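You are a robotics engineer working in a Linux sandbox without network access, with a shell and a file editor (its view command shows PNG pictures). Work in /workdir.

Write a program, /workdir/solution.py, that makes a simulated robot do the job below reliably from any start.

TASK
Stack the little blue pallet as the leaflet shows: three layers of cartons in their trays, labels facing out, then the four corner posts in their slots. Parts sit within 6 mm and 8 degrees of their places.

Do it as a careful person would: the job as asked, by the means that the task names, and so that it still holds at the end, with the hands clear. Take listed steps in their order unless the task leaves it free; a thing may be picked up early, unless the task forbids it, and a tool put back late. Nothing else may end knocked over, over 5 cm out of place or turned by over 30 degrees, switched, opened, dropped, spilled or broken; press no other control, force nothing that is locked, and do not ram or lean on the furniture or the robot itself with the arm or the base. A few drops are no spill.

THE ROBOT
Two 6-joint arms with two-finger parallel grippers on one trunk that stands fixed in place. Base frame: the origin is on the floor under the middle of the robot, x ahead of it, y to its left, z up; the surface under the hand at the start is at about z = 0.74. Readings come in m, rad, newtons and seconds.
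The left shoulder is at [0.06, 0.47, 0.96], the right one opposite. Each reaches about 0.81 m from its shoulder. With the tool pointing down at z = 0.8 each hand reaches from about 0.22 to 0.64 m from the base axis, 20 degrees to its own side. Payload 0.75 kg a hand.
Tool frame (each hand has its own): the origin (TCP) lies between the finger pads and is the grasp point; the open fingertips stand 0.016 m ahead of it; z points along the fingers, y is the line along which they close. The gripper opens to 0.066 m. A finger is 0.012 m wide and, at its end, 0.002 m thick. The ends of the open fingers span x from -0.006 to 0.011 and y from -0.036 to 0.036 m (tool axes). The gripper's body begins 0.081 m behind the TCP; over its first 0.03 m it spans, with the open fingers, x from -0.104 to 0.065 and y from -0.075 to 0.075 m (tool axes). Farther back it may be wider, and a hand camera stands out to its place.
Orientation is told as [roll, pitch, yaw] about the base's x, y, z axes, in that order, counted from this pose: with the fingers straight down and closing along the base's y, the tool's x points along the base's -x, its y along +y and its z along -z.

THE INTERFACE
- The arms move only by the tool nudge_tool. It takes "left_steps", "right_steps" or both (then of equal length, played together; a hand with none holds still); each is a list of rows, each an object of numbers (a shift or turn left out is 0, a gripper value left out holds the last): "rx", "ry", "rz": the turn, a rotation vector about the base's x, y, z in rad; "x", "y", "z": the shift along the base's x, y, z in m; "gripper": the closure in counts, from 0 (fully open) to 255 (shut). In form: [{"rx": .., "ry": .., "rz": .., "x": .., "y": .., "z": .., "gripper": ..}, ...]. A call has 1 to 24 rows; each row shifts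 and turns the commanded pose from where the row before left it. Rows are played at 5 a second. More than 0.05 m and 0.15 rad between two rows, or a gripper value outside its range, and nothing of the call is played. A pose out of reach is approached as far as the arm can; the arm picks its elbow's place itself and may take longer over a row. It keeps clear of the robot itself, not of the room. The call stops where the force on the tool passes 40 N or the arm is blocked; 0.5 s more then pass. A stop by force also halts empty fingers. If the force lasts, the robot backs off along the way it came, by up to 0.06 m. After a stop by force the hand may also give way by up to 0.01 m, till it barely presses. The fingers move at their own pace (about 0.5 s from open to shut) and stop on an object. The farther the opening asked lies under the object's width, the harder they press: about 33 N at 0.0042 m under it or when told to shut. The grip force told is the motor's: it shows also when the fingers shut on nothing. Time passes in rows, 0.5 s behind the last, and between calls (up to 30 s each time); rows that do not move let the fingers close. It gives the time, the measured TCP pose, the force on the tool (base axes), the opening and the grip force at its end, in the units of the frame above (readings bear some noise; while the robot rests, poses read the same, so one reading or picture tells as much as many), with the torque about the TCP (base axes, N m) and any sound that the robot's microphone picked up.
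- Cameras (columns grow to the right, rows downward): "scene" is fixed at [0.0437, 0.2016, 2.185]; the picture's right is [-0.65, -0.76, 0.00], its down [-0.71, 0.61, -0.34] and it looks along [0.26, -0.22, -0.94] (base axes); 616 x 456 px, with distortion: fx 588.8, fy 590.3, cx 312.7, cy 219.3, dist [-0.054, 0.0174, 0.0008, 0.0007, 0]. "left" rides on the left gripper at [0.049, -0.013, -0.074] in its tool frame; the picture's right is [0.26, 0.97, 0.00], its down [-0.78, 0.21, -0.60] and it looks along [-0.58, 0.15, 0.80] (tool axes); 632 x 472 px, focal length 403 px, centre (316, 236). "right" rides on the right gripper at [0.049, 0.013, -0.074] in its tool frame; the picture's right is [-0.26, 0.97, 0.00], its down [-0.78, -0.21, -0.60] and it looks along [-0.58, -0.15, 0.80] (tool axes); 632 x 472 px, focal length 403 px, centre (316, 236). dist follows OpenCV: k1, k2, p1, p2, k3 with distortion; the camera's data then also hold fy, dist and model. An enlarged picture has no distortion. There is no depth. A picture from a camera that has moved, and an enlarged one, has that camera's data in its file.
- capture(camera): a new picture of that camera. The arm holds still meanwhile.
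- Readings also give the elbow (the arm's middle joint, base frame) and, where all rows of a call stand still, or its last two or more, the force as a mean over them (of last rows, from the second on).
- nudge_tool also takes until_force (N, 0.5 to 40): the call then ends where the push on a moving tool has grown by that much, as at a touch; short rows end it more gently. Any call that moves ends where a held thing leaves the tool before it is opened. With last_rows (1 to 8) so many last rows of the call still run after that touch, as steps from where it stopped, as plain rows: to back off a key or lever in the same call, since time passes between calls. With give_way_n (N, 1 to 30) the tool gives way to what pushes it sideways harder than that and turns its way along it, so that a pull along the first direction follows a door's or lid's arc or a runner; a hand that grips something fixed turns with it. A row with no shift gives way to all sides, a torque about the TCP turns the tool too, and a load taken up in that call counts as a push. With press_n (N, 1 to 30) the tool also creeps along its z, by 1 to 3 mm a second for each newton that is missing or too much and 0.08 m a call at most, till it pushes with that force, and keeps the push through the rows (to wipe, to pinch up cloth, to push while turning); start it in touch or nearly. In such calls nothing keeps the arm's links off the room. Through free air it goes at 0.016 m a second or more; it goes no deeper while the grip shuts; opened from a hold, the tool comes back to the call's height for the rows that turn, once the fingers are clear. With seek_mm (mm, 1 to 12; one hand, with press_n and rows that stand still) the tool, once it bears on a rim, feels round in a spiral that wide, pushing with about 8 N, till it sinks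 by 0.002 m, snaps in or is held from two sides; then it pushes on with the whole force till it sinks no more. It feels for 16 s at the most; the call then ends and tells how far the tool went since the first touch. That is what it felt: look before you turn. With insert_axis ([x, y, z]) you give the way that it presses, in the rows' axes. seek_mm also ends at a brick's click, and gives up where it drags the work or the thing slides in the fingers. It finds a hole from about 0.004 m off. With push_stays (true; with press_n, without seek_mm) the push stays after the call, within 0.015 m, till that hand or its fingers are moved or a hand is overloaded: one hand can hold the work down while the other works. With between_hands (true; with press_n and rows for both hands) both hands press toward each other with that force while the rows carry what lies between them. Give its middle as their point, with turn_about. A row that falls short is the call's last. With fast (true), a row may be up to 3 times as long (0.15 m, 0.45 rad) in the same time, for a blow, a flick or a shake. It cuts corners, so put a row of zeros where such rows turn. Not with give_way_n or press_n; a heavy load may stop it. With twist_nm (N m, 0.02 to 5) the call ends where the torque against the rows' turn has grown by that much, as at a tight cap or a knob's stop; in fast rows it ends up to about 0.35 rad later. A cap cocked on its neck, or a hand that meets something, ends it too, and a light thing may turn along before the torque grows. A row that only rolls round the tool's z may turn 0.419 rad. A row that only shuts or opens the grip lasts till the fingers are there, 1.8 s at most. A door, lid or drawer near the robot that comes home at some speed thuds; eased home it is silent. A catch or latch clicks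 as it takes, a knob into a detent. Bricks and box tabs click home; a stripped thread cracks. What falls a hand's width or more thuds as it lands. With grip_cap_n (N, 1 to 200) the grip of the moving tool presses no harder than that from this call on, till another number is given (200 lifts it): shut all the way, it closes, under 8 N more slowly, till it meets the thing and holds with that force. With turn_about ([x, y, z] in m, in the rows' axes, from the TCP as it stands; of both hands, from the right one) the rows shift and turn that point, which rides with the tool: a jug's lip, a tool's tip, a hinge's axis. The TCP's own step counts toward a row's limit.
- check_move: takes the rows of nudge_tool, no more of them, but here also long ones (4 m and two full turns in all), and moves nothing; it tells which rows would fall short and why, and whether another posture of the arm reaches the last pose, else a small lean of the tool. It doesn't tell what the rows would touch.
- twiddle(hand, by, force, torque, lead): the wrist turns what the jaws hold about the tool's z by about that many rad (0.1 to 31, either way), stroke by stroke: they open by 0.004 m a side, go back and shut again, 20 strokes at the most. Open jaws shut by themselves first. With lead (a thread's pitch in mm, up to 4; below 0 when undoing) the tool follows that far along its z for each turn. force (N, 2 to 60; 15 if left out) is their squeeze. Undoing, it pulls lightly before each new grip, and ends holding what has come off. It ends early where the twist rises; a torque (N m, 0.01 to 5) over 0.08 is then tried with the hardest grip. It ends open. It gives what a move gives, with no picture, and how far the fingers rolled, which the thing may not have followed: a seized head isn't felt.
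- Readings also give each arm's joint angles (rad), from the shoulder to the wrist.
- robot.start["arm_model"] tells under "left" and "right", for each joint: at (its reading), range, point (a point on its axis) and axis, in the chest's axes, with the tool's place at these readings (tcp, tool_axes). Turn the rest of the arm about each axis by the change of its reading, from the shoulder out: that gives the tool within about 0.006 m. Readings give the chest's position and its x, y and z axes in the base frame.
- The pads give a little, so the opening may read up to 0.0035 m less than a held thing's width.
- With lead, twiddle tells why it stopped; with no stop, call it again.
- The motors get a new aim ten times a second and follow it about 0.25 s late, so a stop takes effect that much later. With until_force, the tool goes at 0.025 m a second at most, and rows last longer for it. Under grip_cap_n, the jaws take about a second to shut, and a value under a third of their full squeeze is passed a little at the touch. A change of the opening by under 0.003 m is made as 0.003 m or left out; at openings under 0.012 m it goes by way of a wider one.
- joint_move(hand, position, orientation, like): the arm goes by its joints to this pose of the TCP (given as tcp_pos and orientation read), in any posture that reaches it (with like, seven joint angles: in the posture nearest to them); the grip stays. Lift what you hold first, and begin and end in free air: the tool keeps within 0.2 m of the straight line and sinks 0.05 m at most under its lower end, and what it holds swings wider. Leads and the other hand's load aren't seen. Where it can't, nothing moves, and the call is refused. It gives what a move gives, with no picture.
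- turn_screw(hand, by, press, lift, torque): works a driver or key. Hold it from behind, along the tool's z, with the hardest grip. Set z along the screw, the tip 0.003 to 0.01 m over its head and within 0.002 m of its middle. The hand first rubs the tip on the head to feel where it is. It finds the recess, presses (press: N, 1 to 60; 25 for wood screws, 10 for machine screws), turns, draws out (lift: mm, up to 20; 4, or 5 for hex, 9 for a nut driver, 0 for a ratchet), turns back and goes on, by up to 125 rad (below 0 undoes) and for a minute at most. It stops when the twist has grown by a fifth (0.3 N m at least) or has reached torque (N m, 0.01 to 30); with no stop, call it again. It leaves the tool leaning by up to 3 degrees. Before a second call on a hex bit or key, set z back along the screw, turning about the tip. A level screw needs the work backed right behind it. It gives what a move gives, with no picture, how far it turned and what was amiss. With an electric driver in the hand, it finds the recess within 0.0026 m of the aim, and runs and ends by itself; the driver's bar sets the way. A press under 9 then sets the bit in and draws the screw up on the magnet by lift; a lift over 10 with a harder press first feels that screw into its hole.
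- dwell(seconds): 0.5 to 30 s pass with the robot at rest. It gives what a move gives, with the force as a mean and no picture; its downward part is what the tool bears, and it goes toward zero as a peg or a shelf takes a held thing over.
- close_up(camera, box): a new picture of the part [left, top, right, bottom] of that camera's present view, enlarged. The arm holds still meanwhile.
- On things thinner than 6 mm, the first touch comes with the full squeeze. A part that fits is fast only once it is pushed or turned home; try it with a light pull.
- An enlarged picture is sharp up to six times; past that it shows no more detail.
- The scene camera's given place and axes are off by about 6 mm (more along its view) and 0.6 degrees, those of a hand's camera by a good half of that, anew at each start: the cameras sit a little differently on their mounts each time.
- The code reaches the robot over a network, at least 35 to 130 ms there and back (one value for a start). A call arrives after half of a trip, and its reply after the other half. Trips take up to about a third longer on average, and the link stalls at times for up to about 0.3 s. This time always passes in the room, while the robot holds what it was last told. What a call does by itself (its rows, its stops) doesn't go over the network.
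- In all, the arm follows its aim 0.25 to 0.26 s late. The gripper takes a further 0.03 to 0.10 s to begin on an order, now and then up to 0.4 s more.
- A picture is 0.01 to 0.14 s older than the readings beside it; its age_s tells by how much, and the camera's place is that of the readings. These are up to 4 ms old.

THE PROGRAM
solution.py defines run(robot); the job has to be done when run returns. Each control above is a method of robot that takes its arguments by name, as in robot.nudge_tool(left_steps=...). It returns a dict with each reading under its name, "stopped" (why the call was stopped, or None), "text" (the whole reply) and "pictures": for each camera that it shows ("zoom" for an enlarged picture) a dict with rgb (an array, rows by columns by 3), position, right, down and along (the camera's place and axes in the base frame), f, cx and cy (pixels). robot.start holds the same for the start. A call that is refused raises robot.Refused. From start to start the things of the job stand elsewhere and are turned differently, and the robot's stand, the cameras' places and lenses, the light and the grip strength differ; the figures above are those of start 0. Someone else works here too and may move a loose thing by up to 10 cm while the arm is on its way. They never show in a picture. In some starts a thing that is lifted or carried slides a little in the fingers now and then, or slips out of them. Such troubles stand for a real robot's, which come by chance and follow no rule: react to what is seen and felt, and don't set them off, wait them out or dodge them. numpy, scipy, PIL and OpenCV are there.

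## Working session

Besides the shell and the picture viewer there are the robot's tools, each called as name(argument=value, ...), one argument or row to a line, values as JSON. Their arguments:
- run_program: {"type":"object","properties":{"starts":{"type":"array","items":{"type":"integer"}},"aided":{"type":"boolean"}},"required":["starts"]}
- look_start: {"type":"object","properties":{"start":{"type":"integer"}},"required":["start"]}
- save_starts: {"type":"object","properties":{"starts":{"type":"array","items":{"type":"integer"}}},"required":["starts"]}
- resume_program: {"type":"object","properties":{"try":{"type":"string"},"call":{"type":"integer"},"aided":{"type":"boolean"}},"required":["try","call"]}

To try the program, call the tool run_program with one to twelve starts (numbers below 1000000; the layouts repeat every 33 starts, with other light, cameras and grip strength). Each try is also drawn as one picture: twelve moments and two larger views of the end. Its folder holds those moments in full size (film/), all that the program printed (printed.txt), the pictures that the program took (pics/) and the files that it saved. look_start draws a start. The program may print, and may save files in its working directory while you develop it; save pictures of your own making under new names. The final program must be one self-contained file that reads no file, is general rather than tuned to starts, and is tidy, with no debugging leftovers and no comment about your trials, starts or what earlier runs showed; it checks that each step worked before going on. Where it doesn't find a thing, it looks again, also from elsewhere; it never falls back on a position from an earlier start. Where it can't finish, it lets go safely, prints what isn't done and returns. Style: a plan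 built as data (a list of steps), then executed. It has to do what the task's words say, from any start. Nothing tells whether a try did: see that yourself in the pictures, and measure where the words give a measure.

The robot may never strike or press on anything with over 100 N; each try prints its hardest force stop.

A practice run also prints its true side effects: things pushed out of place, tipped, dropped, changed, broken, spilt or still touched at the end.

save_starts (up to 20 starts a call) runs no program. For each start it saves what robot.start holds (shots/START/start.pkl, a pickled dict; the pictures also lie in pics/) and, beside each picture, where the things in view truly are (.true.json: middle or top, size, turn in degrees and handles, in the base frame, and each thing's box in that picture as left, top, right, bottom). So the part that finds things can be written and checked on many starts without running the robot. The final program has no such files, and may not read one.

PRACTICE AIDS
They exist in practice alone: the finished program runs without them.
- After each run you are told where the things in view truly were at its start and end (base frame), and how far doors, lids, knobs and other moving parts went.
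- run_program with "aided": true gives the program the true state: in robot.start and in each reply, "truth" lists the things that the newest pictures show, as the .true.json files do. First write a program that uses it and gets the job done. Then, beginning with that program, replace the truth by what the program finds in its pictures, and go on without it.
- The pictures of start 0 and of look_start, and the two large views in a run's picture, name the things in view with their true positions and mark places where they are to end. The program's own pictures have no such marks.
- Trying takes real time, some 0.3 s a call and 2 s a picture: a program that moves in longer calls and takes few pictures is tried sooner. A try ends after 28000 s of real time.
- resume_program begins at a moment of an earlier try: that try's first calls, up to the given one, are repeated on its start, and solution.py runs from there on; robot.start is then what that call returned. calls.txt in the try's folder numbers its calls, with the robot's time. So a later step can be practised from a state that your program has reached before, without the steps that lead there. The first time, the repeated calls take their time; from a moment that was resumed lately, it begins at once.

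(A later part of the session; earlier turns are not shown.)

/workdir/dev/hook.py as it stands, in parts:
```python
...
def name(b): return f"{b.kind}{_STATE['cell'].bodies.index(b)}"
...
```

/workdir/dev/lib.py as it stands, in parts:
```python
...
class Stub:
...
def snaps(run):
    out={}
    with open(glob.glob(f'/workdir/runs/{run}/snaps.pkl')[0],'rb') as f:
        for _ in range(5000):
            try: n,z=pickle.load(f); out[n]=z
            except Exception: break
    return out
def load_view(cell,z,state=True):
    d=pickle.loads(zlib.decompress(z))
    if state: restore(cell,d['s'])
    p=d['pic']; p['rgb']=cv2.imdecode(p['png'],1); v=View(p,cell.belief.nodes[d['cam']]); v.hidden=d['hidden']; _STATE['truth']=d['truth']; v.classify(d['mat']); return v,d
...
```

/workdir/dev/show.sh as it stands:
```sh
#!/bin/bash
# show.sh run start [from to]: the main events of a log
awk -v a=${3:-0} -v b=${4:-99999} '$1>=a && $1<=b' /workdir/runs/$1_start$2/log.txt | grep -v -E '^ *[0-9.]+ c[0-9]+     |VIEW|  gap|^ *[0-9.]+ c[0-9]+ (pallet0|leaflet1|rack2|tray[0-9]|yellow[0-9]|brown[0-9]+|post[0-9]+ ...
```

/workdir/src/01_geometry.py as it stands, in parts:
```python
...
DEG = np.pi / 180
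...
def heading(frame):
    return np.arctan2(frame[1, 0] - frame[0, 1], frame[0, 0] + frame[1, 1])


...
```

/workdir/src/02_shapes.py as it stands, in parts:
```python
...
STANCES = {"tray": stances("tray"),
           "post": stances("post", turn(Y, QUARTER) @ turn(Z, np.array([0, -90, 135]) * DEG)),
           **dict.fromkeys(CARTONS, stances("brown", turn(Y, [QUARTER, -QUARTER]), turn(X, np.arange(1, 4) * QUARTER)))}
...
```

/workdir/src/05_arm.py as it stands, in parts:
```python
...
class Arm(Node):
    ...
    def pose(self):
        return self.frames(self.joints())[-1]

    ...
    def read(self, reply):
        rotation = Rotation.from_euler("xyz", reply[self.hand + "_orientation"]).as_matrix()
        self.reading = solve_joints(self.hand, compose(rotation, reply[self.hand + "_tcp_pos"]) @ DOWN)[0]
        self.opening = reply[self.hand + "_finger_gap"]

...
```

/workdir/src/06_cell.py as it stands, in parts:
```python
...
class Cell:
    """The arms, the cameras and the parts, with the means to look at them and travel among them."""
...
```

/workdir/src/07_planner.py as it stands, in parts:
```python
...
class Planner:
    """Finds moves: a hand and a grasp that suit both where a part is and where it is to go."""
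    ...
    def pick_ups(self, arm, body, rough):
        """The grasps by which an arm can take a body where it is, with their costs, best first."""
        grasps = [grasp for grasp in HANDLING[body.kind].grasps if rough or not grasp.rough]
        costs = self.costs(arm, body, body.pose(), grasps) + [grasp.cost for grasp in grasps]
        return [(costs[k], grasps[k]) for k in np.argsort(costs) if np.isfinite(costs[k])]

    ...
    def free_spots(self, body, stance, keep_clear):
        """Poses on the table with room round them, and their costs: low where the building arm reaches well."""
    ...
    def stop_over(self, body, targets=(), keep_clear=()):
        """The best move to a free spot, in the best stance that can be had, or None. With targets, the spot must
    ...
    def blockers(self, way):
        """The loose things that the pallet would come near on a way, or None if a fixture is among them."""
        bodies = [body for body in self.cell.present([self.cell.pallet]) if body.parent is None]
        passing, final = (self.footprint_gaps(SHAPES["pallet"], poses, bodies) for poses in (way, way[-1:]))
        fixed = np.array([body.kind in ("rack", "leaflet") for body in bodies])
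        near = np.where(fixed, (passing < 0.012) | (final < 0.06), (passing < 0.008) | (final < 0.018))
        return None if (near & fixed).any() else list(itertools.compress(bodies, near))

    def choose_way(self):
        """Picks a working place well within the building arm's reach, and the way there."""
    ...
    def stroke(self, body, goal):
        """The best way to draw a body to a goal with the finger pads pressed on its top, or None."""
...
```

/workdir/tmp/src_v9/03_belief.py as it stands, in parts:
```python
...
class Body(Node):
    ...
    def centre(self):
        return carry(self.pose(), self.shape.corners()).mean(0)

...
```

```bash
cd /workdir; cat src/07_planner.py
```

```text
# ---------------------------------------------------------------- choosing hand, grasp and place

Grasp = namedtuple("Grasp", "tool square width opening cost rough press", defaults=[0.0])
Handling = namedtuple("Handling", "grasps hover")
Move = namedtuple("Move", "cost arm body grasp target")
Stroke = namedtuple("Stroke", "cost arm body tools opening")
STAND_OFF = shift(z=-0.055)
DRAG_PRESS, TIPPING_LEVER = 12 * MM, 28 * MM


def finger_room(kind, tool, opening):
    """How far each open finger stays from a part while the hand comes in to a pose in the part's frame."""
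    fingers = finger_points(opening, np.arange(15.5, -60, -2.5), 4)
    way = carry((tool @ shift(z=-np.linspace(0, 0.03, 4)))[:, None], fingers)
    return Obstacles([(SHAPES[kind], shift())], furniture=False).clearance(way).min(0)


def carton_grasps():
    """Across the width or the height. Rough ones only serve to fetch a far carton or to right a fallen one."""
    grasps, middle = [], shift(z=CARTON_HEIGHT / 2 * MM)
    for quarters, yaw, along, tilt in grid(range(4), (0, 180), (0, -8, 8, -16, 16, -25, 25),
                                           (0, -12, 12, -24, 24, -36, 36, -50, 50)):
        if quarters and (abs(along) not in (0, 25) or abs(tilt) not in (0, 24, 50)):
            continue
        roll, width = middle @ turn(X, quarters * QUARTER) @ inverse(middle), (40 if quarters % 2 else 44) * MM
        point, cost = np.array([along, 0, 19 + abs(tilt) / 25]) * MM, abs(along) / 25 + (tilt / 24) ** 2
        square = roll @ fingers_at(point, yaw * DEG, tilt * DEG)
        grasps.append(Grasp(square, square, width, 57 * MM, cost, quarters > 0))
        if tilt in (0, 24, 36, 50) and abs(along) in (0, 25):
            for twist, skew in grid((0, -14, 14, -26, 26), (0, -12, 12, -22, 22))[1:]:
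                tool = roll @ fingers_at(point, (yaw + twist) * DEG, tilt * DEG, skew * DEG)
                tool = tool @ shift(y=-np.subtract(*finger_room("brown", tool, WIDE_OPEN)) / 2)
                room = finger_room("brown", tool, WIDE_OPEN).min()
                awkward = 4 + (twist / 14) ** 2 + (skew / 10) ** 2 + 15 * MM / max(room, MM)
                grasps += [Grasp(tool, square, width, WIDE_OPEN, cost + awkward, True)] * int(room > 2.5 * MM)
    return grasps


def tray_grasps():
    grasps = []
    for side, yaw, along, tilt in grid(range(4), (0, 180), (0, -25, 25, -48, 48),
                                       (0, -12, 12, -24, 24, -36, 36, -48, 48)):
        point = np.array([along, 69.25, 6.5 + 5 * np.sin(abs(tilt) * DEG)]) * MM
        tool = turn(Z, side * QUARTER) @ fingers_at(point, yaw * DEG, tilt * DEG)
        grasps.append(Grasp(tool, tool, 2.5 * MM, 20 * MM, abs(along) / 30 + (tilt / 24) ** 2, False))
    return [grasp for grasp in grasps if finger_room("tray", grasp.tool, grasp.opening).min() > 1 * MM]


def post_grasps():
    """By the top of either leg or, for a post that lies on its edges, across both. Rough ones do not insert it."""
    grasps, other_leg, other_finger = [], np.eye(4)[[1, 0, 2, 3]], np.diag([1, -1, 1, 1])

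    def leaning(point, tilt, blind):
        return fingers_at(point * MM, 0, tilt * DEG) if blind else fingers_at(point * MM, np.pi, -tilt * DEG)

    for blind, tilt in grid((0, 1), (-44, -34, -24, -12, 0, 6, 12, 18, 24, 32, 40, 48, 60, 75, 90)):
        backward, depth = max(-tilt, 0), -11.5 if tilt > 45 else -13.5 - 2.5 * blind
        first = leaning(np.array([depth - backward / 4.5, -1.5, POST_LENGTH - 12 + backward / 15]), tilt, blind)
        for tool in (first, other_leg @ first @ other_finger):
            grasps.append(Grasp(tool, tool, 3 * MM, 15 * MM, min(((tilt - 11) / 10) ** 2, 3 + abs(tilt) / 8),
                                bool(blind or not 0 <= tilt <= 24)))
    for blind, tilt in grid((0, 1), (50, 62, 76, 90)):
        tool = turn(Z, 225 * DEG) @ leaning(np.array([14.7 - 5 * np.cos(tilt * DEG), 0, POST_LENGTH - 16]), tilt, blind)
        grasps.append(Grasp(tool, tool, 31 * MM, 46 * MM, 10 + tilt / 8, True, 6 * MM))
    return [grasp for grasp in grasps if finger_room("post", grasp.tool, grasp.opening).min() > 0]


HANDLING = {"tray": Handling(tray_grasps(), 40 * MM), "post": Handling(post_grasps(), 33 * MM),
            **dict.fromkeys(CARTONS, Handling(carton_grasps(), 52 * MM))}


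def present_grasp(body):
    tool = inverse(body.local)
    return body.parent.grasp._replace(tool=tool, square=tool)


def suits(grasp, stance):
    """Whether the hand is steep enough, or high enough above the table, to set a part down in a stance."""
    tool = stance @ grasp.square
    return lean(tool @ DOWN) < (100 if tool[Z, 3] > 0.12 else 60) * DEG


def tray_risk(body, target, grasp):
    """The cost of swinging a tray round, and of letting it hang from the hand toward the table's edge."""
    beyond = max((target @ grasp.square - target)[X, 3] - 0.02, 0)
    return (body.kind == "tray") * (50 * beyond + 0.4 * abs(heading(target @ inverse(body.pose()))))


class Planner:
    """Finds moves: a hand and a grasp that suit both where a part is and where it is to go."""

    def __init__(self, cell):
        self.cell, self.builder = cell, cell.arms["right"]
        self.way, self.failures, self.cleared = [], [], []

    def costs(self, arm, body, pose, grasps, extra=(), slack=0.0):
        """How awkward each grasp is with the body at a pose: infinite if out of reach or obstructed."""
        tools = pose @ np.array([grasp.tool for grasp in grasps])
        lifted = shift(z=HANDLING[body.kind].hover * np.array([[0], [0.3], [1]])) @ tools
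        joints, reached = arm.solve(np.concatenate([lifted, [tools @ STAND_OFF]]), REACH + slack)
        costs = np.full(len(grasps), np.inf)
        obstacles = self.cell.obstacles([body], extra)
        for opening in {grasp.opening for grasp in grasps}:
            chosen = np.nonzero(reached.all(0) & [grasp.opening == opening for grasp in grasps])[0]
            if len(chosen):
                centres, radii = arm.balls(joints[:, chosen], opening)
                room = obstacles.clearance(centres, radii + 0.006 * (radii > 0), 0.02).min(0)
                stretch = np.clip(1 - joints[:, chosen, 2].min(0) / 0.8, 0, 1)
                awkward = 2 * np.exp(-np.maximum(room, 0) / 0.004) + 2 * stretch
                costs[chosen] = np.where(room > 1.5 * MM - slack / 2, awkward, np.inf)
        for failure in self.failures:
            costs += 1.5 * (norm((tools - failure)[:, :3] * [0.05, 0.05, 0.05, 1], axis=(1, 2)) < 0.014)
        return costs

    @contextlib.contextmanager
    def trying(self, move):
        """If a move meets a setback, others are preferred to it from then on."""
        tools = [move.body.pose() @ move.grasp.tool, move.target @ move.grasp.square]
        try:
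            yield
        except Setback:
            self.failures += tools
            raise

    def allows(self, arm, body, pose, grasp, slack=0.005):
        """Whether a grasp that was chosen before is still just about possible."""
        return np.isfinite(self.costs(arm, body, pose, [grasp], slack=slack)[0])

    def pick_ups(self, arm, body, rough):
        """The grasps by which an arm can take a body where it is, with their costs, best first."""
        grasps = [grasp for grasp in HANDLING[body.kind].grasps if rough or not grasp.rough]
        costs = self.costs(arm, body, body.pose(), grasps) + [grasp.cost for grasp in grasps]
        return [(costs[k], grasps[k]) for k in np.argsort(costs) if np.isfinite(costs[k])]

    def direct(self, body, targets):
        """The building arm's best move straight to one of some equivalent poses on the pallet, or None."""
        pick_ups, moves = self.pick_ups(self.builder, body, False), []
        haul = 12 * apart(body.pose(), self.cell.pallet.pose())
        for target in targets if pick_ups and not body.stance() else []:
            costs = self.costs(self.builder, body, target, [grasp for _, grasp in pick_ups])
            costs += [cost + haul + tray_risk(body, target, grasp) for cost, grasp in pick_ups]
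            moves.append(Move(costs.min(), self.builder, body, pick_ups[costs.argmin()][1], target))
        return cheapest(moves)

    def reserved(self):
        """What the pallet will sweep on its way to the working place, and the stack that will stand there."""
        return [(SHAPES["pallet"], pose) for pose in self.way] + [(TOWER, (self.way or [self.cell.pallet.pose()])[-1])]

    def free_spots(self, body, stance, keep_clear):
        """Poses on the table with room round them, and their costs: low where the building arm reaches well."""
        yaws = np.arange(0, 360, 30) * DEG
        spots = upright(*grid(np.arange(0.305, 0.68, 0.025), np.arange(-0.58, 0.56, 0.025), yaws).T)
        outline = carry(stance, OUTLINES[body.kind])
        points = carry(spots, outline[outline[:, Z] < MM] + [0, 0, 0.01])
        taken = Obstacles(self.cell.scene([body]) + self.reserved() + list(keep_clear), furniture=False)
        wanted = 0.1 if body.kind == "post" else 0.04
        room = taken.clearance(points, limit=wanted)
        beyond = np.abs(apart(spots, SHOULDERS[self.builder.hand]) - 0.43) - 0.12
        cost = 25 * np.maximum(beyond, 0) + 2 * apart(spots, body.pose()) + 40 * (wanted - room)
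        cost += 12 * np.maximum(AWAY_FROM_EDGE - spots[:, X, 3], 0)
        usable = (room > 0.018) & (points[..., X].min(1) > MAT[X][0] + 0.008) & (apart(spots, body.pose()) > 0.02)
        return spots[usable] @ stance, cost[usable]

    def stop_over(self, body, targets=(), keep_clear=()):
        """The best move to a free spot, in the best stance that can be had, or None. With targets, the spot must
        be a better start for them."""
        if body.in_hand():
            options, ranks = {body.parent: [(0, present_grasp(body))]}, STANCES[body.kind]
        else:
            options = {arm: self.pick_ups(arm, body, True) for arm in self.cell.arms.values()}
            ranks = STANCES[body.kind][:body.stance() + 1]
        return first(cheapest(move for stance in rank for arm, pick_ups in options.items()
                              for move in self.moves_to(arm, body, pick_ups, stance, targets, keep_clear))
                     for rank in ranks)

    def moves_to(self, arm, body, pick_ups, stance, targets, keep_clear):
        """Some good moves of one arm that leave a body on the table in a stance."""
        pick_ups = [(cost, grasp) for cost, grasp in pick_ups if suits(grasp, stance)][:6]
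        if not pick_ups:
            return
        squares = [grasp._replace(tool=grasp.square) for _, grasp in pick_ups]
        spots, costs = self.free_spots(body, stance, keep_clear)
        tools = raised(spots[:, None] @ np.array([square.tool for square in squares]), HANDLING[body.kind].hover)
        reached = arm.solve(tools, REACH - 0.004)[1].any(1)
        outlook, found = self.outlook(body, targets, stance_of(body.kind, raised(stance, TABLE))[0]), 0
        limit = max(10, outlook(body.pose()) - 0.5) if targets else np.inf
        for k in [k for k in np.argsort(costs) if reached[k]][:150]:
            there = self.costs(arm, body, spots[k], squares) + [cost for cost, _ in pick_ups]
            onward = outlook(spots[k]) if np.isfinite(there.min()) else np.inf
            if onward < limit:
                grasp = pick_ups[there.argmin()][1]
                total = there.min() + costs[k] + onward + tray_risk(body, spots[k], grasp)
                yield Move(total, arm, body, grasp, spots[k])
                found += 1 if onward < 10 else 0.15
            if found >= 6:
                break

    def righting(self, body):
        """The best move that brings a fallen body nearer to standing upright or at least into the open, or None.
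        Either end of a post may be its top."""
        def rank(move):
            return (np.inf,) if move is None else (stance_of(body.kind, move.target)[0], move.cost)

        move = self.stop_over(body)
        if body.kind == "post":
            body.turn_over()
            move = min(move, other := self.stop_over(body), key=rank)
            if move is not other:
                body.turn_over()
        if rank(move)[0] < body.stance():
            return move
        self.cleared += [body] * (move is not None)
        return move if self.cleared.count(body) < 3 else None

    def outlook(self, body, targets, rank):
        """A function that tells how hard it is to take a body on from a spot, where its stance has some rank:
        under 10 if the builder can do it, 20 if no arm can. Without targets the stack may have grown by then."""
        grasps = [grasp for grasp in HANDLING[body.kind].grasps if grasp.tool is grasp.square and (
            any(suits(grasp, stance) for stance in STANCES[body.kind][rank - 1]) if rank else not grasp.rough)]
        own, tower = np.array([grasp.cost for grasp in grasps]), [] if targets else self.reserved()[-1:]
        arrival = own + np.min([self.costs(self.builder, body, target, grasps) for target in targets] or [0], 0)

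        def onward(spot):
            alone = (self.costs(self.builder, body, spot, grasps, tower, -0.005) + arrival).min()
            if np.isfinite(alone):
                return min(alone, 9)
            helped = (self.costs(self.cell.arms["left"], body, spot, grasps, tower, -0.005) + own).min()
            return 10 + min(helped, 9) if np.isfinite(helped) else 20

        return onward

    def within_grasp(self, body):
        return any(self.pick_ups(arm, body, True) for arm in self.cell.arms.values())

    def meeting_place(self):
        """The place clear of the stack and the fixtures that both hands reach best."""
        spots = upright(*grid(np.arange(0.33, 0.6, 0.02), np.arange(-0.3, 0.3, 0.02), (0,)).T)
        fixtures = [(body.shape, body.pose()) for body in (self.cell.rack, self.cell.leaflet)]
        room = Obstacles(self.reserved() + fixtures, furniture=False).clearance(spots[:, None, :3, 3], limit=0.09)
        return spots[np.argmin(np.maximum(*(apart(spots, shoulder) for shoulder in SHOULDERS.values())) - 5 * room)]

    def make_room(self, body):
        """The best move that clears the hand's way to a body or, if that is free, a place to hand it over; or None."""
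        if self.within_grasp(body):
            lane = [self.meeting_place()]
        else:
            toward = (SHOULDERS[self.cell.nearer_arm(body).hand] - body.pose())[:2, 3]
            lane = [shift(*distance * toward / norm(toward)) @ flattened(body.pose()) for distance in (0.08, 0, 0.16)]
        stay = [other for other in self.cell.load()
                if not body.stance() or self.cell.bears(other) or self.cell.buried(other)]
        near = [other for other in self.cell.present([body, *stay])
                if other.kind in HANDLING and apart(other.pose(), lane[0]) < 0.17]
        near.sort(key=lambda other: (self.cleared.count(other), apart(other.pose(), lane[0]) - 0.5 * other.centre()[Z]))
        move = first(self.stop_over(other, keep_clear=[(TOWER, pose) for pose in lane]) for other in near)
        self.cleared += [move.body] if move else []
        return move

    def footprint_gaps(self, shape, way, bodies):
        """Seen from above, how near a shape comes to each of some bodies on a way."""
        swept = Obstacles([(shape, pose) for pose in way], furniture=False)
        outlines = (carry(body.pose(), OUTLINES[body.kind]) * [1, 1, 0] + [0, 0, TABLE + 0.01] for body in bodies)
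        return np.array([swept.clearance(points, limit=0.1) for points in outlines])

    def blockers(self, way):
        """The loose things that the pallet would come near on a way, or None if a fixture is among them."""
        bodies = [body for body in self.cell.present([self.cell.pallet]) if body.parent is None]
        passing, final = (self.footprint_gaps(SHAPES["pallet"], poses, bodies) for poses in (way, way[-1:]))
        fixed = np.array([body.kind in ("rack", "leaflet") for body in bodies])
        near = np.where(fixed, (passing < 0.012) | (final < 0.06), (passing < 0.008) | (final < 0.018))
        return None if (near & fixed).any() else list(itertools.compress(bodies, near))

    def choose_way(self):
        """Picks a working place well within the building arm's reach, and the way there."""
        start, shoulder, options = self.cell.pallet.pose(), SHOULDERS[self.builder.hand], []
        x0, y0, yaw = start[X, 3], start[Y, 3], heading(start)
        for x, y in grid(np.arange(0.355, 0.54, 0.015), np.arange(-0.3, 0, 0.015)):
            goal = upright(x, y, yaw)
            radius, front = apart(goal, shoulder), carry(goal, OUTLINES["pallet"])[:, X].min()
            if not 0.43 < radius < 0.54 or front < MAT[X][0] + 0.005:
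                continue
            cramped = max(0.0, 0.09 - self.footprint_gaps(SHAPES["pallet"], [goal], [self.cell.rack])[0])
            for via in (goal, upright(x, y0, yaw), upright(x0, y, yaw)):
                way = [*between(start, via, 4), *between(via, goal, 4)]
                near = self.blockers(way)
                if near is not None:
                    cost = len(near) + sum(body.kind == "tray" for body in near) + 0.5 * (via is not goal)
                    cost += 6 * (apart(start, via) + apart(via, goal)) + 150 * cramped + 12 * max(0, AWAY_FROM_EDGE - x)
                    options.append((cost + 30 * max(0, radius - 0.475) + 150 * max(0, radius - 0.5), way))
        if not options:
            raise GiveUp("there is no room for the pallet within reach")
        self.way = min(options, key=lambda option: option[0])[1]

    def stroke(self, body, goal):
        """The best way to draw a body to a goal with the finger pads pressed on its top, or None."""
        start, obstacles = body.pose(), self.cell.obstacles([body])
        travel, top = (goal - start)[:3, 3], body.centre() * [1, 1, 2] - [0, 0, TABLE]
        ahead = travel / norm(travel)
        if body is self.cell.pallet:
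            spots, opening = np.outer((0.03, 0.01, 0.045, 0.06), ahead), 0.05
        else:
            axes = np.array([start[:3, X], np.cross((0, 0, 1), start[:3, X])])
            spots, way = grid((0, -15, 15, -28, 28), (0, -8, 8, -14, 14)) * MM, axes @ ahead
            steady = (body.shape.high[0, :2] - spots * np.sign(way) > TIPPING_LEVER * np.abs(way)).all(1)
            spots, opening = spots[steady] @ axes, 0.0
        along = shift(*np.outer(travel + 0.008 * ahead, np.linspace(0, 1, 5)))
        angles = grid(np.arange(0, 36, 5), (0, -10, 10, -20, 20, -30, 30, -45, 45)) * DEG
        costs = (20 * norm(spots - spots[0], axis=1)[:, None] + np.abs(angles).sum(1)).ravel()
        strokes = []
        for arm in self.cell.arms.values():
            outward = top - SHOULDERS[arm.hand][:3, 3]
            hands = [fingers_at(top + [0, 0, 0.005 * np.sin(tilt)], np.arctan2(outward[Y], outward[X]) + turned, tilt)
                     for tilt, turned in angles]
            tools = along @ (shift(*spots.T)[:, None] @ np.array(hands)).reshape(-1, 1, 4, 4)
            joints, reached = arm.solve(np.concatenate([tools, raised(tools[:, :1], 0.04)], 1))
            usable = reached.all(1) & arm.solve(raised(tools, -DRAG_PRESS))[1].all(1)
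            total = costs + 3 * np.clip(1 - joints[..., 2].min(1) / 0.8, 0, 1) + (arm is not self.builder)
            for k in [k for k in np.argsort(total) if usable[k]][:120]:
                if obstacles.clearance(*arm.balls(joints[k], opening)).min() > 0.009:
                    strokes.append(Stroke(total[k], arm, body, tools[k], opening))
                    break
        return cheapest(strokes)

    def draw_in(self, carton):
        """The best stroke that brings a lying carton that no hand can take to a better place, or None."""
        if carton.kind not in CARTONS or carton.parent or carton.stance() not in (0, 2) or self.within_grasp(carton):
            return None
        start, others = carton.pose(), [body for body in self.cell.present([carton]) if body.parent is None]
        room = np.minimum(0.006, 0.8 * self.footprint_gaps(carton.shape, [start], others))
        plain = [grasp for grasp in HANDLING[carton.kind].grasps
                 if grasp.tool is grasp.square and grasp.rough == bool(carton.stance())]
        options = []
        for length, bearing in grid((0.04, 0.07, 0.1, 0.14), np.arange(0, 360, 20) * DEG):
            goal = shift(length * np.cos(bearing), length * np.sin(bearing)) @ start
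            far, was = (min(apart(pose, shoulder) for shoulder in SHOULDERS.values()) for pose in (goal, start))
            if far < was + 0.01 and (self.footprint_gaps(carton.shape, between(start, goal, 5), others) > room).all():
                taking = np.min([self.costs(arm, carton, goal, plain, slack=-0.008) + [grasp.cost for grasp in plain]
                                 for arm in self.cell.arms.values()])
                if np.isfinite(taking) or far < was - 0.02:
                    options.append((min(taking, 15) + 40 * (far - was) + 20 * length, goal))
        return first(self.stroke(carton, goal) for _, goal in sorted(options, key=lambda option: option[0]))


def cheapest(moves):
    return min((move for move in moves if move is not None and np.isfinite(move.cost)),
               key=lambda move: move.cost, default=None)


def first(options):
    return next((option for option in options if option is not None), None)


def first_move(moves):
    move = first(moves)
    if move is None:
        raise Setback("no hand can take the part")
    return move
```

```bash
cd /workdir; cat src/09_job.py
```

```text
# ---------------------------------------------------------------- the job

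Slot = namedtuple("Slot", "kind pose under")
Step = namedtuple("Step", "name action slot")
LAYERS = (("brown", 1), ("yellow", -1), ("brown", 1))
ATTEMPTS, SEARCHES = 8, 4


def poses_for(body, slot):
    """The ways in which a body may sit in a slot; a carton has its label on the slot's +y side."""
    quarters = range(4) if body.kind == "tray" else [2 * (body.kind in CARTONS and body.label < 0)]
    return [slot.pose @ turn(Z, k * QUARTER) for k in quarters]


def misfit(body, slot):
    """How far a stacked body's middle is from its place, and by what angle it is turned."""
    middle = shift(*body.shape.corners().mean(0))
    twists = [twist_of(inverse(pose @ middle) @ body.seat() @ middle) for pose in poses_for(body, slot)]
    return min(((norm(twist[:3]), norm(twist[3:])) for twist in twists), key=lambda pair: pair[1])


def fits(body, slot, leeway):
    """Whether a body sits well: neatly with no leeway, just within the job's measure with a leeway of 1."""
    distance, angle = misfit(body, slot)
    overhang = np.abs(carry(body.seat(), foot(body))[:, :2]).max() - body.shape.high[:, X].max()
    return (distance < (3.6 + 1.5 * leeway) * MM and angle < (4 + 3.5 * leeway) * DEG
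            and (body.kind != "tray" or overhang < (1.1 + 2.9 * leeway) * MM))


class Job:
    """The steps of the plan. Each one looks at the state of things first, so it can be begun again."""

    def __init__(self, robot, slots):
        self.cell, self.slots = Cell(robot), slots
        self.planner = Planner(self.cell)
        self.handler = Handler(self.cell, self.planner)
        self.calibrated, self.placings = [], {id(slot): 0 for slot in slots}

    def take_stock(self):
        cell = self.cell
        cell.survey_from_above()
        for arm in 2 * list(cell.arms.values()):
            if arm not in self.calibrated:
                self.calibrated += [arm] * cell.calibrate(arm)
            if arm not in self.calibrated:
                cell.sweep()
        cell.sweep()
        if cell.pallet.lost or len(self.calibrated) < len(cell.arms):
            raise Setback("the pallet is not to be seen")

    def account_for_all(self):
        self.cell.glance()
        if any(not body.searches for body in self.cell.missing()):
            self.cell.search()
        if self.cell.pallet.lost:
            self.cell.pallet.searches = 0
            raise Setback("the pallet is not to be seen")

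    def set_aside(self, moves):
        move = first_move(moves)
        if isinstance(move, Stroke):
            return self.handler.drag(move)
        with self.planner.trying(move):
            self.handler.pick(move.arm, move.body, move.grasp)
            self.handler.set_down(move.arm, move.target)

    def fetch_pallet(self):
        cell, planner = self.cell, self.planner
        self.account_for_all()
        planner.choose_way()
        for _ in range(10):
            blockers = planner.blockers(planner.way)
            if not blockers:
                break
            self.set_aside(planner.stop_over(body) for body in blockers)
            self.account_for_all()
        if planner.blockers(planner.way) != []:
            raise Setback("the pallet's way is not clear")
        for goal in (planner.way[len(planner.way) // 2 - 1], planner.way[-1]):
            for _ in range(4):
                if apart(cell.pallet.pose(), goal) > 0.014:
                    self.handler.drag(first_move([planner.stroke(cell.pallet, goal)]))
        if apart(cell.pallet.pose(), planner.way[-1]) > 0.025:
            raise Setback("the pallet does not come")
        planner.way = []

    def occupant(self, slot):
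        near = [body for body in self.cell.load() if body.kind == slot.kind and misfit(body, slot)[0] < 0.025]
        return near[0] if near else None

    def holds(self, slot, leeway=1.0):
        return slot is None or self.occupant(slot) is not None and fits(self.occupant(slot), slot, leeway)

    def in_the_way(self, slot):
        """What has to come off the pallet before a slot can be worked on, in that order."""
        load, seated = self.cell.load(), [self.occupant(other) for other in self.slots]
        posts = [body for body in load if body.kind == "post"]
        above = [body for body in load if "post" not in (body.kind, slot.kind) and body is not self.occupant(slot)
                 and body.seat()[Z, 3] > slot.pose[Z, 3] + 1.5 * MM]
        lifts_tray = "tray" in [slot.kind] + [body.kind for body in above]
        return posts * lifts_tray + [body for body in load if body in above or body not in seated]

    def fill(self, slot):
        """Gets a part of the right kind into a slot, by way of the table if no single move does it."""
        cell, planner = self.cell, self.planner
        for _ in range(20):
            if self.holds(slot, min(self.placings[id(slot)] / 8, 1)) or not self.holds(slot.under):
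                return
            self.account_for_all()
            move = first(map(self.tidying, cell.astray()))
            if move or self.in_the_way(slot):
                self.set_aside([move or planner.stop_over(self.in_the_way(slot)[0])])
                continue
            loose = [body for body in cell.present(cell.load()) if body.kind == slot.kind]
            loose.sort(key=lambda body: apart(body.pose(), cell.pallet.pose()))
            choice = [self.occupant(slot)] if self.occupant(slot) else loose
            targets = {body: [cell.pallet.pose() @ pose for pose in poses_for(body, slot)] for body in choice}
            move = cheapest(planner.direct(body, targets[body]) for body in choice)
            if not choice:
                if all(body.searches >= SEARCHES for body in cell.missing()):
                    raise GiveUp(f"no {slot.kind} is to be found")
                cell.search()
                raise Setback(f"no {slot.kind} is to be found")
            if move is None:
                self.bring_nearer(choice, targets)
            elif not move.body.is_read():
                if not cell.read_label(move.body) and not move.body.lost:
                    self.set_aside([planner.stop_over(move.body)])
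            else:
                self.place(move, slot)
        raise Setback(f"no {slot.kind} stays in its place")

    def tidying(self, body):
        """The best move that rights a part or takes it from where the stack would come to block it, or None."""
        planner, read = self.planner, self.cell.read_label(body)
        if body.lost:
            return None
        body.strayed = False
        if body.stance():
            return planner.righting(body) or planner.draw_in(body)
        if read and planner.outlook(body, (), 0)(body.pose()) < 20:
            return None
        return planner.stop_over(body) or planner.draw_in(body)

    def bring_nearer(self, choice, targets):
        """Carries one of some parts to a better place, or else draws it nearer, or else clears the way to it."""
        planner = self.planner
        carrying = (planner.stop_over(body, targets[body]) for body in choice if not body.stance())
        self.set_aside(itertools.chain(carrying, map(planner.draw_in, choice), map(planner.make_room, choice)))

    def place(self, move, slot):
        cell, handler = self.cell, self.handler
        seat = inverse(cell.pallet.pose()) @ move.target
        support = cell.pallet if slot.under is None else self.occupant(slot.under)
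        put = {"tray": handler.stack_tray, "post": handler.insert_post}.get(slot.kind, handler.stack_carton)
        with self.planner.trying(move):
            handler.pick(move.arm, move.body, move.grasp)
            put(move.arm, support, seat)
        self.placings[id(slot)] += 1
        cell.survey_stack(move.arm)

    def recover(self):
        """Gets the hands empty and up after a setback, finds what has dropped, and checks the stack."""
        cell = self.cell
        for arm in cell.arms.values():
            dropped = arm.held if arm.held is not None and not grips(arm) else None
            if dropped:
                cell.lose(dropped)
                dropped.upside, arm.held = 0.0, None
            if arm.held is None and arm.opening < 0.055:
                arm.grip(min(arm.opening + 0.014, WIDE_OPEN))
            cell.disengage(arm)
            if dropped:
                cell.track_down(dropped)
            elif arm.held is not None:
                self.handler.set_down(arm, first_move([self.planner.stop_over(arm.held)]).target)
        if cell.load():
            cell.survey_stack(self.planner.builder)

    def stand_clear(self):
        self.cell.park_both()

    def withdraw(self):
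        """Ends safely when the job cannot be finished."""
        with contextlib.suppress(Setback, self.cell.robot.Refused):
            self.recover()
        for arm in self.cell.arms.values():
            if arm.held is not None:
                self.handler.let_go(arm)
        self.stand_clear()


def make_plan():
    plan = [Step("find the parts", Job.take_stock, None), Step("draw the pallet within reach", Job.fetch_pallet, None)]
    tray = None
    for layer, (colour, mirror) in enumerate(LAYERS):
        floor = (DECK + layer * (TRAY_FLOOR + CARTON_HEIGHT)) * MM
        tray = Slot("tray", shift(z=floor), tray)
        plan.append(Step(f"tray {layer + 1}", Job.fill, tray))
        for k in range(4):
            pose = turn(Z, -mirror * k * QUARTER) @ shift(mirror * 23 * MM, 43 * MM, floor + TRAY_FLOOR * MM)
            plan.append(Step(f"carton {k + 1} of layer {layer + 1}", Job.fill, Slot(colour, pose, tray)))
    for corner in range(4):
        plan.append(Step(f"post {corner + 1}", Job.fill, Slot("post", post_seat(corner, 76, SLOT_FLOOR), None)))
    return plan + [Step("stand clear", Job.stand_clear, None)]


def carry_out(job, step):
    trouble = None
    for _ in range(ATTEMPTS):
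        try:
            if trouble is not None:
                job.recover()
            return step.action(job, *[step.slot] * (step.slot is not None))
        except (Setback, job.cell.robot.Refused, ValueError) as setback:
            trouble = setback
    raise GiveUp(trouble)


def run(robot):
    plan = make_plan()
    job, done = Job(robot, [step.slot for step in plan if step.slot]), 0
    try:
        for _ in range(3 * len(plan)):
            carry_out(job, plan[done])
            done = next((k for k in range(done + 1) if not job.holds(plan[k].slot)), done + 1)
            if done == len(plan):
                print("The pallet is stacked.")
                return
        raise GiveUp("the stack keeps shifting")
    except GiveUp as reason:
        print(f"Stopped because {reason}. Not done: {', '.join(step.name for step in plan[done:])}.")
    with contextlib.suppress(Setback, robot.Refused):
        job.withdraw()
```

```bash
cd /workdir; cat dev/lib.py; cat tmp/w3.py; ls runs/033_start3459; W=170 dev/show.sh 033 3175 | grep -vE "released|^ *[0-9.]+ c[0-9]+   " | tail -90
```

```text
import glob,pickle,json,os,zlib,sys,time
os.environ['OMP_NUM_THREADS']='1'
for _f in sorted(glob.glob('/workdir/src/*.py')): exec(compile(open(_f).read(),_f,'exec'))
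exec(open('/workdir/dev/hook.py').read())
class Stub:
    class Refused(Exception): pass
    def __init__(s,start): s.start=pickle.load(open(f'/workdir/shots/{start%33}/start.pkl','rb'))
def layout(s):
    th={}
    for c in ['scene','left','right']:
        for t in json.load(open(f'/workdir/shots/{s}/pics/000_{c}.true.json'))['things']: th[(t['name'],tuple(t['centre']))]=t
    return list(th.values())
def snaps(run):
    out={}
    with open(glob.glob(f'/workdir/runs/{run}/snaps.pkl')[0],'rb') as f:
        for _ in range(5000):
            try: n,z=pickle.load(f); out[n]=z
            except Exception: break
    return out
def load_view(cell,z,state=True):
    d=pickle.loads(zlib.decompress(z))
    if state: restore(cell,d['s'])
    p=d['pic']; p['rgb']=cv2.imdecode(p['png'],1); v=View(p,cell.belief.nodes[d['cam']]); v.hidden=d['hidden']; _STATE['truth']=d['truth']; v.classify(d['mat']); return v,d
def undistorted(p):
    K=np.array([[p['f'],0,p['cx']-.5],[0,p['fy'],p['cy']-.5],[0,0,1]]); K2=K.copy(); K2[1,1]=p['f']
    return dict(p,rgb=cv2.undistort(p['rgb'],K,np.array(p['dist'],float),None,K2))
def keeps(run):
    out=[]
    with open(f'/workdir/runs/{run}/keep.pkl','rb') as f:
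        for _ in range(500):
            try: c,z=pickle.load(f); out.append((c,pickle.loads(zlib.decompress(z))))
            except Exception: break
    return out
def state(z): return pickle.loads(zlib.decompress(z))
exec(open('/workdir/dev/lib.py').read())
log=lambda *a:None
R5=RISES
for run,t in (('032_start2704',1064.6),('032_start2704',1105.2),('032_start3094',1114.5)):
    L=open(f'runs/{run}/log.txt').read().splitlines(); n=max(int(l.split()[3]) for l in L if ' VIEW ' in l and float(l.split()[0])<=t)
    S=snaps(run); cell=Cell(Stub(int(run.split('start')[1]))); _STATE['cell']=cell
    v,d=load_view(cell,S[n]); p0=[b for b in cell.bodies if name(b)=='post19'][0].pose()
    v,d=load_view(cell,S[n+1]); arm=cell.arms['right']; post=arm.held; h=Handler(cell,Planner(cell))
    arm.reading=arm.reach(h.holding(arm,raised(p0,.033)))-arm.offsets
    seat=post_seat(0,76,SLOT_FLOOR)
    goal=arm.reach(h.holding(arm,cell.pallet.pose()@seat@shift(.012,.012,.033)@SPLAYS[0]))
    print(run,'from',p0[:2,3],'pallet',cell.pallet.centre(),'slot',(cell.pallet.pose()@seat)[:2,3])
    for _ in (0,):
        t0=time.time()
        try:
            way=cell.route(arm,goal); J=np.vstack([np.linspace(a,b,12) for a,b in zip([arm.joints()]+way,way)]); c=(arm.frames(J)[-1]@post.local)[:,:3,3]
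            print('  ok',np.round(c[[11,17,23]],2).tolist(),'room',cell.clearance(arm,J,cell.obstacles()).min()/MM,'%.1fs'%(time.time()-t0))
        except Setback as e: print('  fail','%.1fs'%(time.time()-t0))
calls.txt
film
film.png
keep.pkl
log.txt
pics
printed.txt
snaps.pkl
solution.py
v001.jpg
v002.jpg
v003.jpg
v004.jpg
v005.jpg
v006.jpg
v007.jpg
v008.jpg
v009.jpg
v010.jpg
v011.jpg
v012.jpg
v013.jpg
v014.jpg
v015.jpg
v016.jpg
v017.jpg
v018.jpg
v019.jpg
v020.jpg
v021.jpg
v022.jpg
v023.jpg
v024.jpg
v025.jpg
v026.jpg
v027.jpg
v028.jpg
v029.jpg
v030.jpg
 951.8 c542 PICK right post19 [ 0.6  -0.36] tilt 12 
1004.7 c571 STEP post 2
1004.7 c572 PICK right post20 [ 0.6  -0.42] tilt 12 
1060.4 c606 STEP post 3
1060.4 c607 PICK right post18 [ 0.66 -0.36] tilt 12 
1119.0 c643 STEP post 4
1119.0 c644 PICK right post21 [ 0.66 -0.42] tilt 12 ROUGH
1138.8 c655 SETDOWN [ 0.58 -0.55]
1153.0 c666 PICK right post21 [ 0.57 -0.56] tilt 12 
1170.8 c675 SETBACK the post cannot be lined up with its slot
1174.0 c676 SETDOWN [ 0.56 -0.23]
1192.6 c685 LOSE post21
1196.2 c687 SETBACK the post is not where it should be
1212.5 c696 SEARCH ['post21']
1232.2 c710 TRACK post21
1264.8 c720 TRACKED post21 st1 at [ 0.52 -0.32  0.75] up [-1. -0.  0.] lab 0.0/0.0 | true small ca off 238 tilt 0
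1264.8 c720 SEARCHED []
1264.8 c720 PICK right post21 [ 0.52 -0.31] tilt 32 ROUGH
1278.0 c727 SETDOWN [ 0.53 -0.23]
1297.2 c739 PICK right post21 [ 0.53 -0.25] tilt 24 
1364.3 c785 STEP tray 3
1364.3 c786 PICK right post18 [ 0.43 -0.15] tilt 12 ROUGH
1382.4 c795 SETDOWN [ 0.53 -0.23]
1402.4 c808 PICK right post19 [0.32 0.  ] tilt 12 
1415.6 c814 SETDOWN [ 0.41 -0.28]
1440.0 c827 PICK right post21 [ 0.45 -0.01] tilt 18 ROUGH
1454.6 c835 SETDOWN [ 0.46 -0.4 ]
1468.2 c844 PICK right post20 [ 0.3  -0.13] tilt 12 ROUGH
1481.7 c852 SETDOWN [ 0.41 -0.53]
1497.0 c862 PICK right brown12 [ 0.4  -0.03] tilt 0 
1510.3 c867 SETDOWN [ 0.51 -0.33]
1529.4 c877 PICK right brown11 [ 0.34 -0.05] tilt 0 
1545.0 c883 SETDOWN [ 0.51 -0.5 ]
1558.4 c892 PICK right brown15 [ 0.41 -0.1 ] tilt 0 
1572.1 c898 SETDOWN [ 0.58 -0.58]
1589.6 c908 PICK right brown16 [ 0.35 -0.11] tilt 12 
1611.3 c916 SETDOWN [ 0.36 -0.38]
1628.9 c925 PICK right tray5 [ 0.37 -0.07] tilt 0 
1656.1 c942 STEP carton 2 of layer 2
1656.1 c943 PICK right tray5 [ 0.38 -0.07] tilt 0 
1670.6 c950 SETDOWN [ 0.38 -0.58]
1676.2 c951 SOUND e: 25.3
1693.5 c963 LOSE post20
1693.5 c963 LOSE tray5
1693.5 c963 LOSE post21
1693.5 c963 SETBACK the tray is not where it should be
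1702.1 c968 SEARCH ['tray5', 'post20', 'post21']
1724.6 c985 TRACK tray5
1753.1 c995 TRACKED tray5 st1 at [ 0.38 -0.58  0.76] up [ 0.   -0.16  0.99] lab 0.0/0.0 | true layer tr off 11 tilt 9
1753.1 c995 TRACK post20
1790.9 c1007 TRACKED post20 st1 at [ 0.41 -0.43  0.75] up [-1.  0. -0.] lab 0.0/0.0 | true small ca off 76 tilt 0
1790.9 c1007 TRACK post21
1822.9 c1019 TRACKED post21 st2 at [ 0.49 -0.33  0.79] up [-1.    0.01  0.  ] lab 0.0/0.0 | true small ca off 35 tilt 0
1822.9 c1019 SEARCHED []
1822.9 c1019 PICK right post21 [ 0.49 -0.33] tilt 32 ROUGH
1839.2 c1028 SETDOWN [ 0.53 -0.13]
1858.9 c1040 PICK right post20 [ 0.41 -0.43] tilt 90 ROUGH
1870.2 c1046 SETDOWN [ 0.46 -0.43]
1889.0 c1058 PICK right tray5 [ 0.38 -0.58] tilt 0 
1902.0 c1064 SETBACK the fingers did not close on the tray
1909.4 c1069 PICK right tray5 [ 0.38 -0.58] tilt 0 
1925.4 c1077 LOSE tray5
1925.4 c1077 SETBACK the tray is not where it should be
1934.5 c1082 SEARCH ['tray5']
1952.6 c1095 TRACK tray5
1980.2 c1105 TRACKED tray5 st0 at [ 0.37 -0.59  0.75] up [0. 0. 1.] lab 0.0/0.0 | true layer tr off 10 tilt 0
1980.2 c1105 SEARCHED []
1980.2 c1105 PICK right yellow8 [ 0.39 -0.12] tilt 0 
2021.2 c1130 STEP carton 3 of layer 2
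2021.2 c1130 STEP carton 4 of layer 2
2021.2 c1130 STEP tray 3
2021.2 c1131 PICK right tray5 [ 0.37 -0.59] tilt 0 
2054.7 c1151 STEP carton 1 of layer 3
2054.7 c1152 PICK right brown12 [ 0.51 -0.33] tilt 12 
2091.0 c1174 STEP carton 2 of layer 3
2091.0 c1175 PICK right brown16 [ 0.36 -0.38] tilt 0 
2130.4 c1198 STEP carton 3 of layer 3
2130.4 c1199 PICK right brown11 [ 0.5  -0.51] tilt 0 
2165.9 c1218 STEP carton 4 of layer 3
2165.9 c1219 PICK right brown15 [ 0.58 -0.58] tilt 0 
2202.5 c1239 STEP post 1
2202.5 c1240 PICK right post21 [ 0.54 -0.14] tilt 12 
2248.4 c1267 STEP post 2
2248.4 c1268 PICK right post19 [ 0.39 -0.29] tilt 12 
2291.7 c1295 STEP post 3
2291.7 c1296 PICK right post18 [ 0.53 -0.25] tilt 6 
2355.6 c1333 STEP post 4
2355.6 c1334 PICK right post20 [ 0.44 -0.43] tilt 24 
2399.3 c1358 STEP stand clear
2404.0 c1359 SUMMARY t0.4 b2.2 b2.8 b1.5 b1.2 t2.6 y4.7 y0.9 y1.5 y2.5 t0.6 b1.2 b1.5 b2.2 b1.7 p2.5 p2.2 p2.3 p2.3
```

View /workdir/runs/033_start3459/film.png

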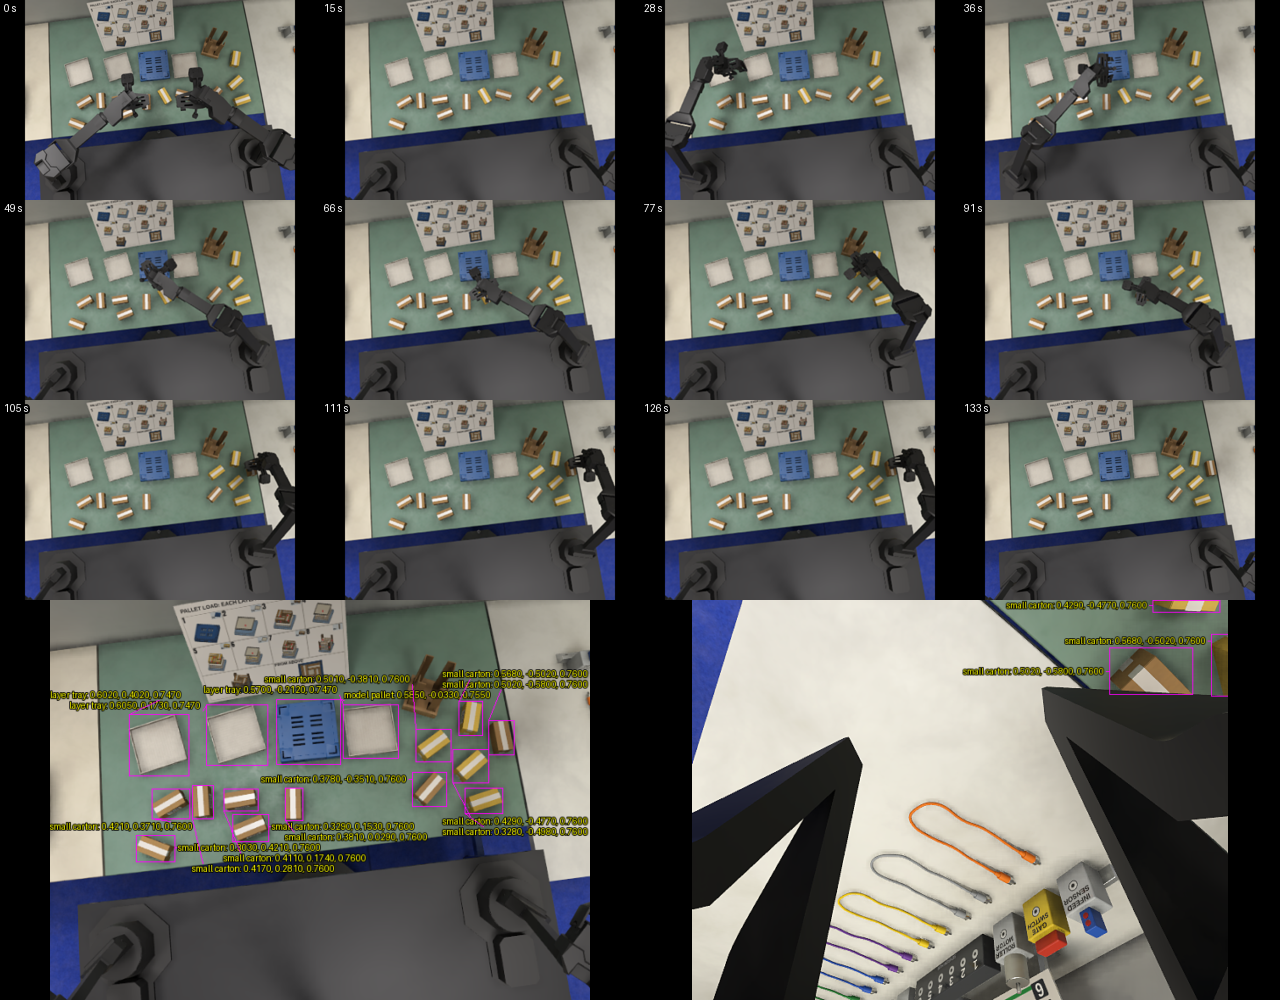

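```bash
cd /workdir; cat > tmp/x1.py <<'EOF'
exec(open('/workdir/dev/lib.py').read())
log=lambda *a:None
run='033_start3459'
S=snaps(run); cell=Cell(Stub(3459)); _STATE['cell']=cell
v,d=load_view(cell,S[max(S)])
p=Planner(cell)
for b in cell.bodies: print(name(b), np.round(b.centre(),3), round(heading(b.pose())/DEG), b.lost)
p.choose_way()
print([np.round(w[:2,3],3).tolist() for w in p.way])
bl=p.blockers(p.way); print([name(b) for b in bl])
for b in bl:
    print(name(b), [len(p.pick_ups(a,b,True)) for a in cell.arms.values()], p.stop_over(b) is not None)
    for st in STANCES[b.kind][0]: print(len(p.free_spots(b,st,())[0]))
for g in (p.way[len(p.way)//2-1],p.way[-1]):
    s=p.stroke(cell.pallet,g); print(g[:2,3], s and (s.cost,s.arm.hand))
EOF
python tmp/x1.py; W=190 dev/show.sh 033 3175 1295 1370 | head -60
```

```text
pallet0 [ 0.59 -0.03  0.75] -1 False
leaflet1 [0.8  0.04 0.87] 3 False
rack2 [ 0.65 -0.38  0.75] -24 False
tray3 [ 0.57 -0.21  0.75] 0 False
tray4 [0.61 0.17 0.75] 11 False
tray5 [0.61 0.4  0.75] 12 False
yellow6 [ 0.5  -0.38  0.76] 120 False
yellow7 [ 0.33 -0.5   0.76] -78 False
yellow8 [ 0.43 -0.48  0.76] -56 False
yellow9 [ 0.57 -0.5   0.76] -19 False
brown10 [0.39 0.03 0.76] -5 False
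brown11 [0.42 0.28 0.76] -1 False
brown12 [0.31 0.42 0.76] 63 False
brown13 [ 0.51 -0.58  0.76] 180 False
brown14 [0.41 0.17 0.76] -87 False
brown15 [0.33 0.15 0.76] -75 False
brown16 [0.43 0.37 0.76] -66 False
brown17 [ 0.38 -0.35  0.76] -49 False
post18 [ 0.69 -0.36  0.83] -23 False
post19 [ 0.64 -0.34  0.83] 66 False
post20 [ 0.62 -0.39  0.83] 155 False
post21 [ 0.67 -0.42  0.83] -113 False
[[0.549, -0.069], [0.51, -0.106], [0.47, -0.143], [0.43, -0.18], [0.43, -0.18], [0.43, -0.18], [0.43, -0.18], [0.43, -0.18]]
['tray3']
tray3 [0, 121] False
44
[ 0.43 -0.18] (np.float64(0.649065850398866), 'right')
[ 0.43 -0.18] (np.float64(0.6490658503988659), 'right')
1297.2 c738   released post21 [-2.38 -0.22  0.07  0.03 -0.02 -0.41]
1297.2 c739 PICK right post21 [ 0.53 -0.25] tilt 24 
1360.5 c783   released post21 [-0.03  0.06  0.93 -0.32  0.38 -0.33]
1364.3 c785   stack tray5[-5.   1.8 -2.7] brown11[21.5 43.  -2.6] brown12[ 38.5 -23.6  -2.9] brown15[-29.2 -41.   -2.6] brown16[-46.   25.7  -2.3]
1364.3 c785 STEP tray 3
1364.3 c786 PICK right post18 [ 0.43 -0.15] tilt 12 ROUGH
```

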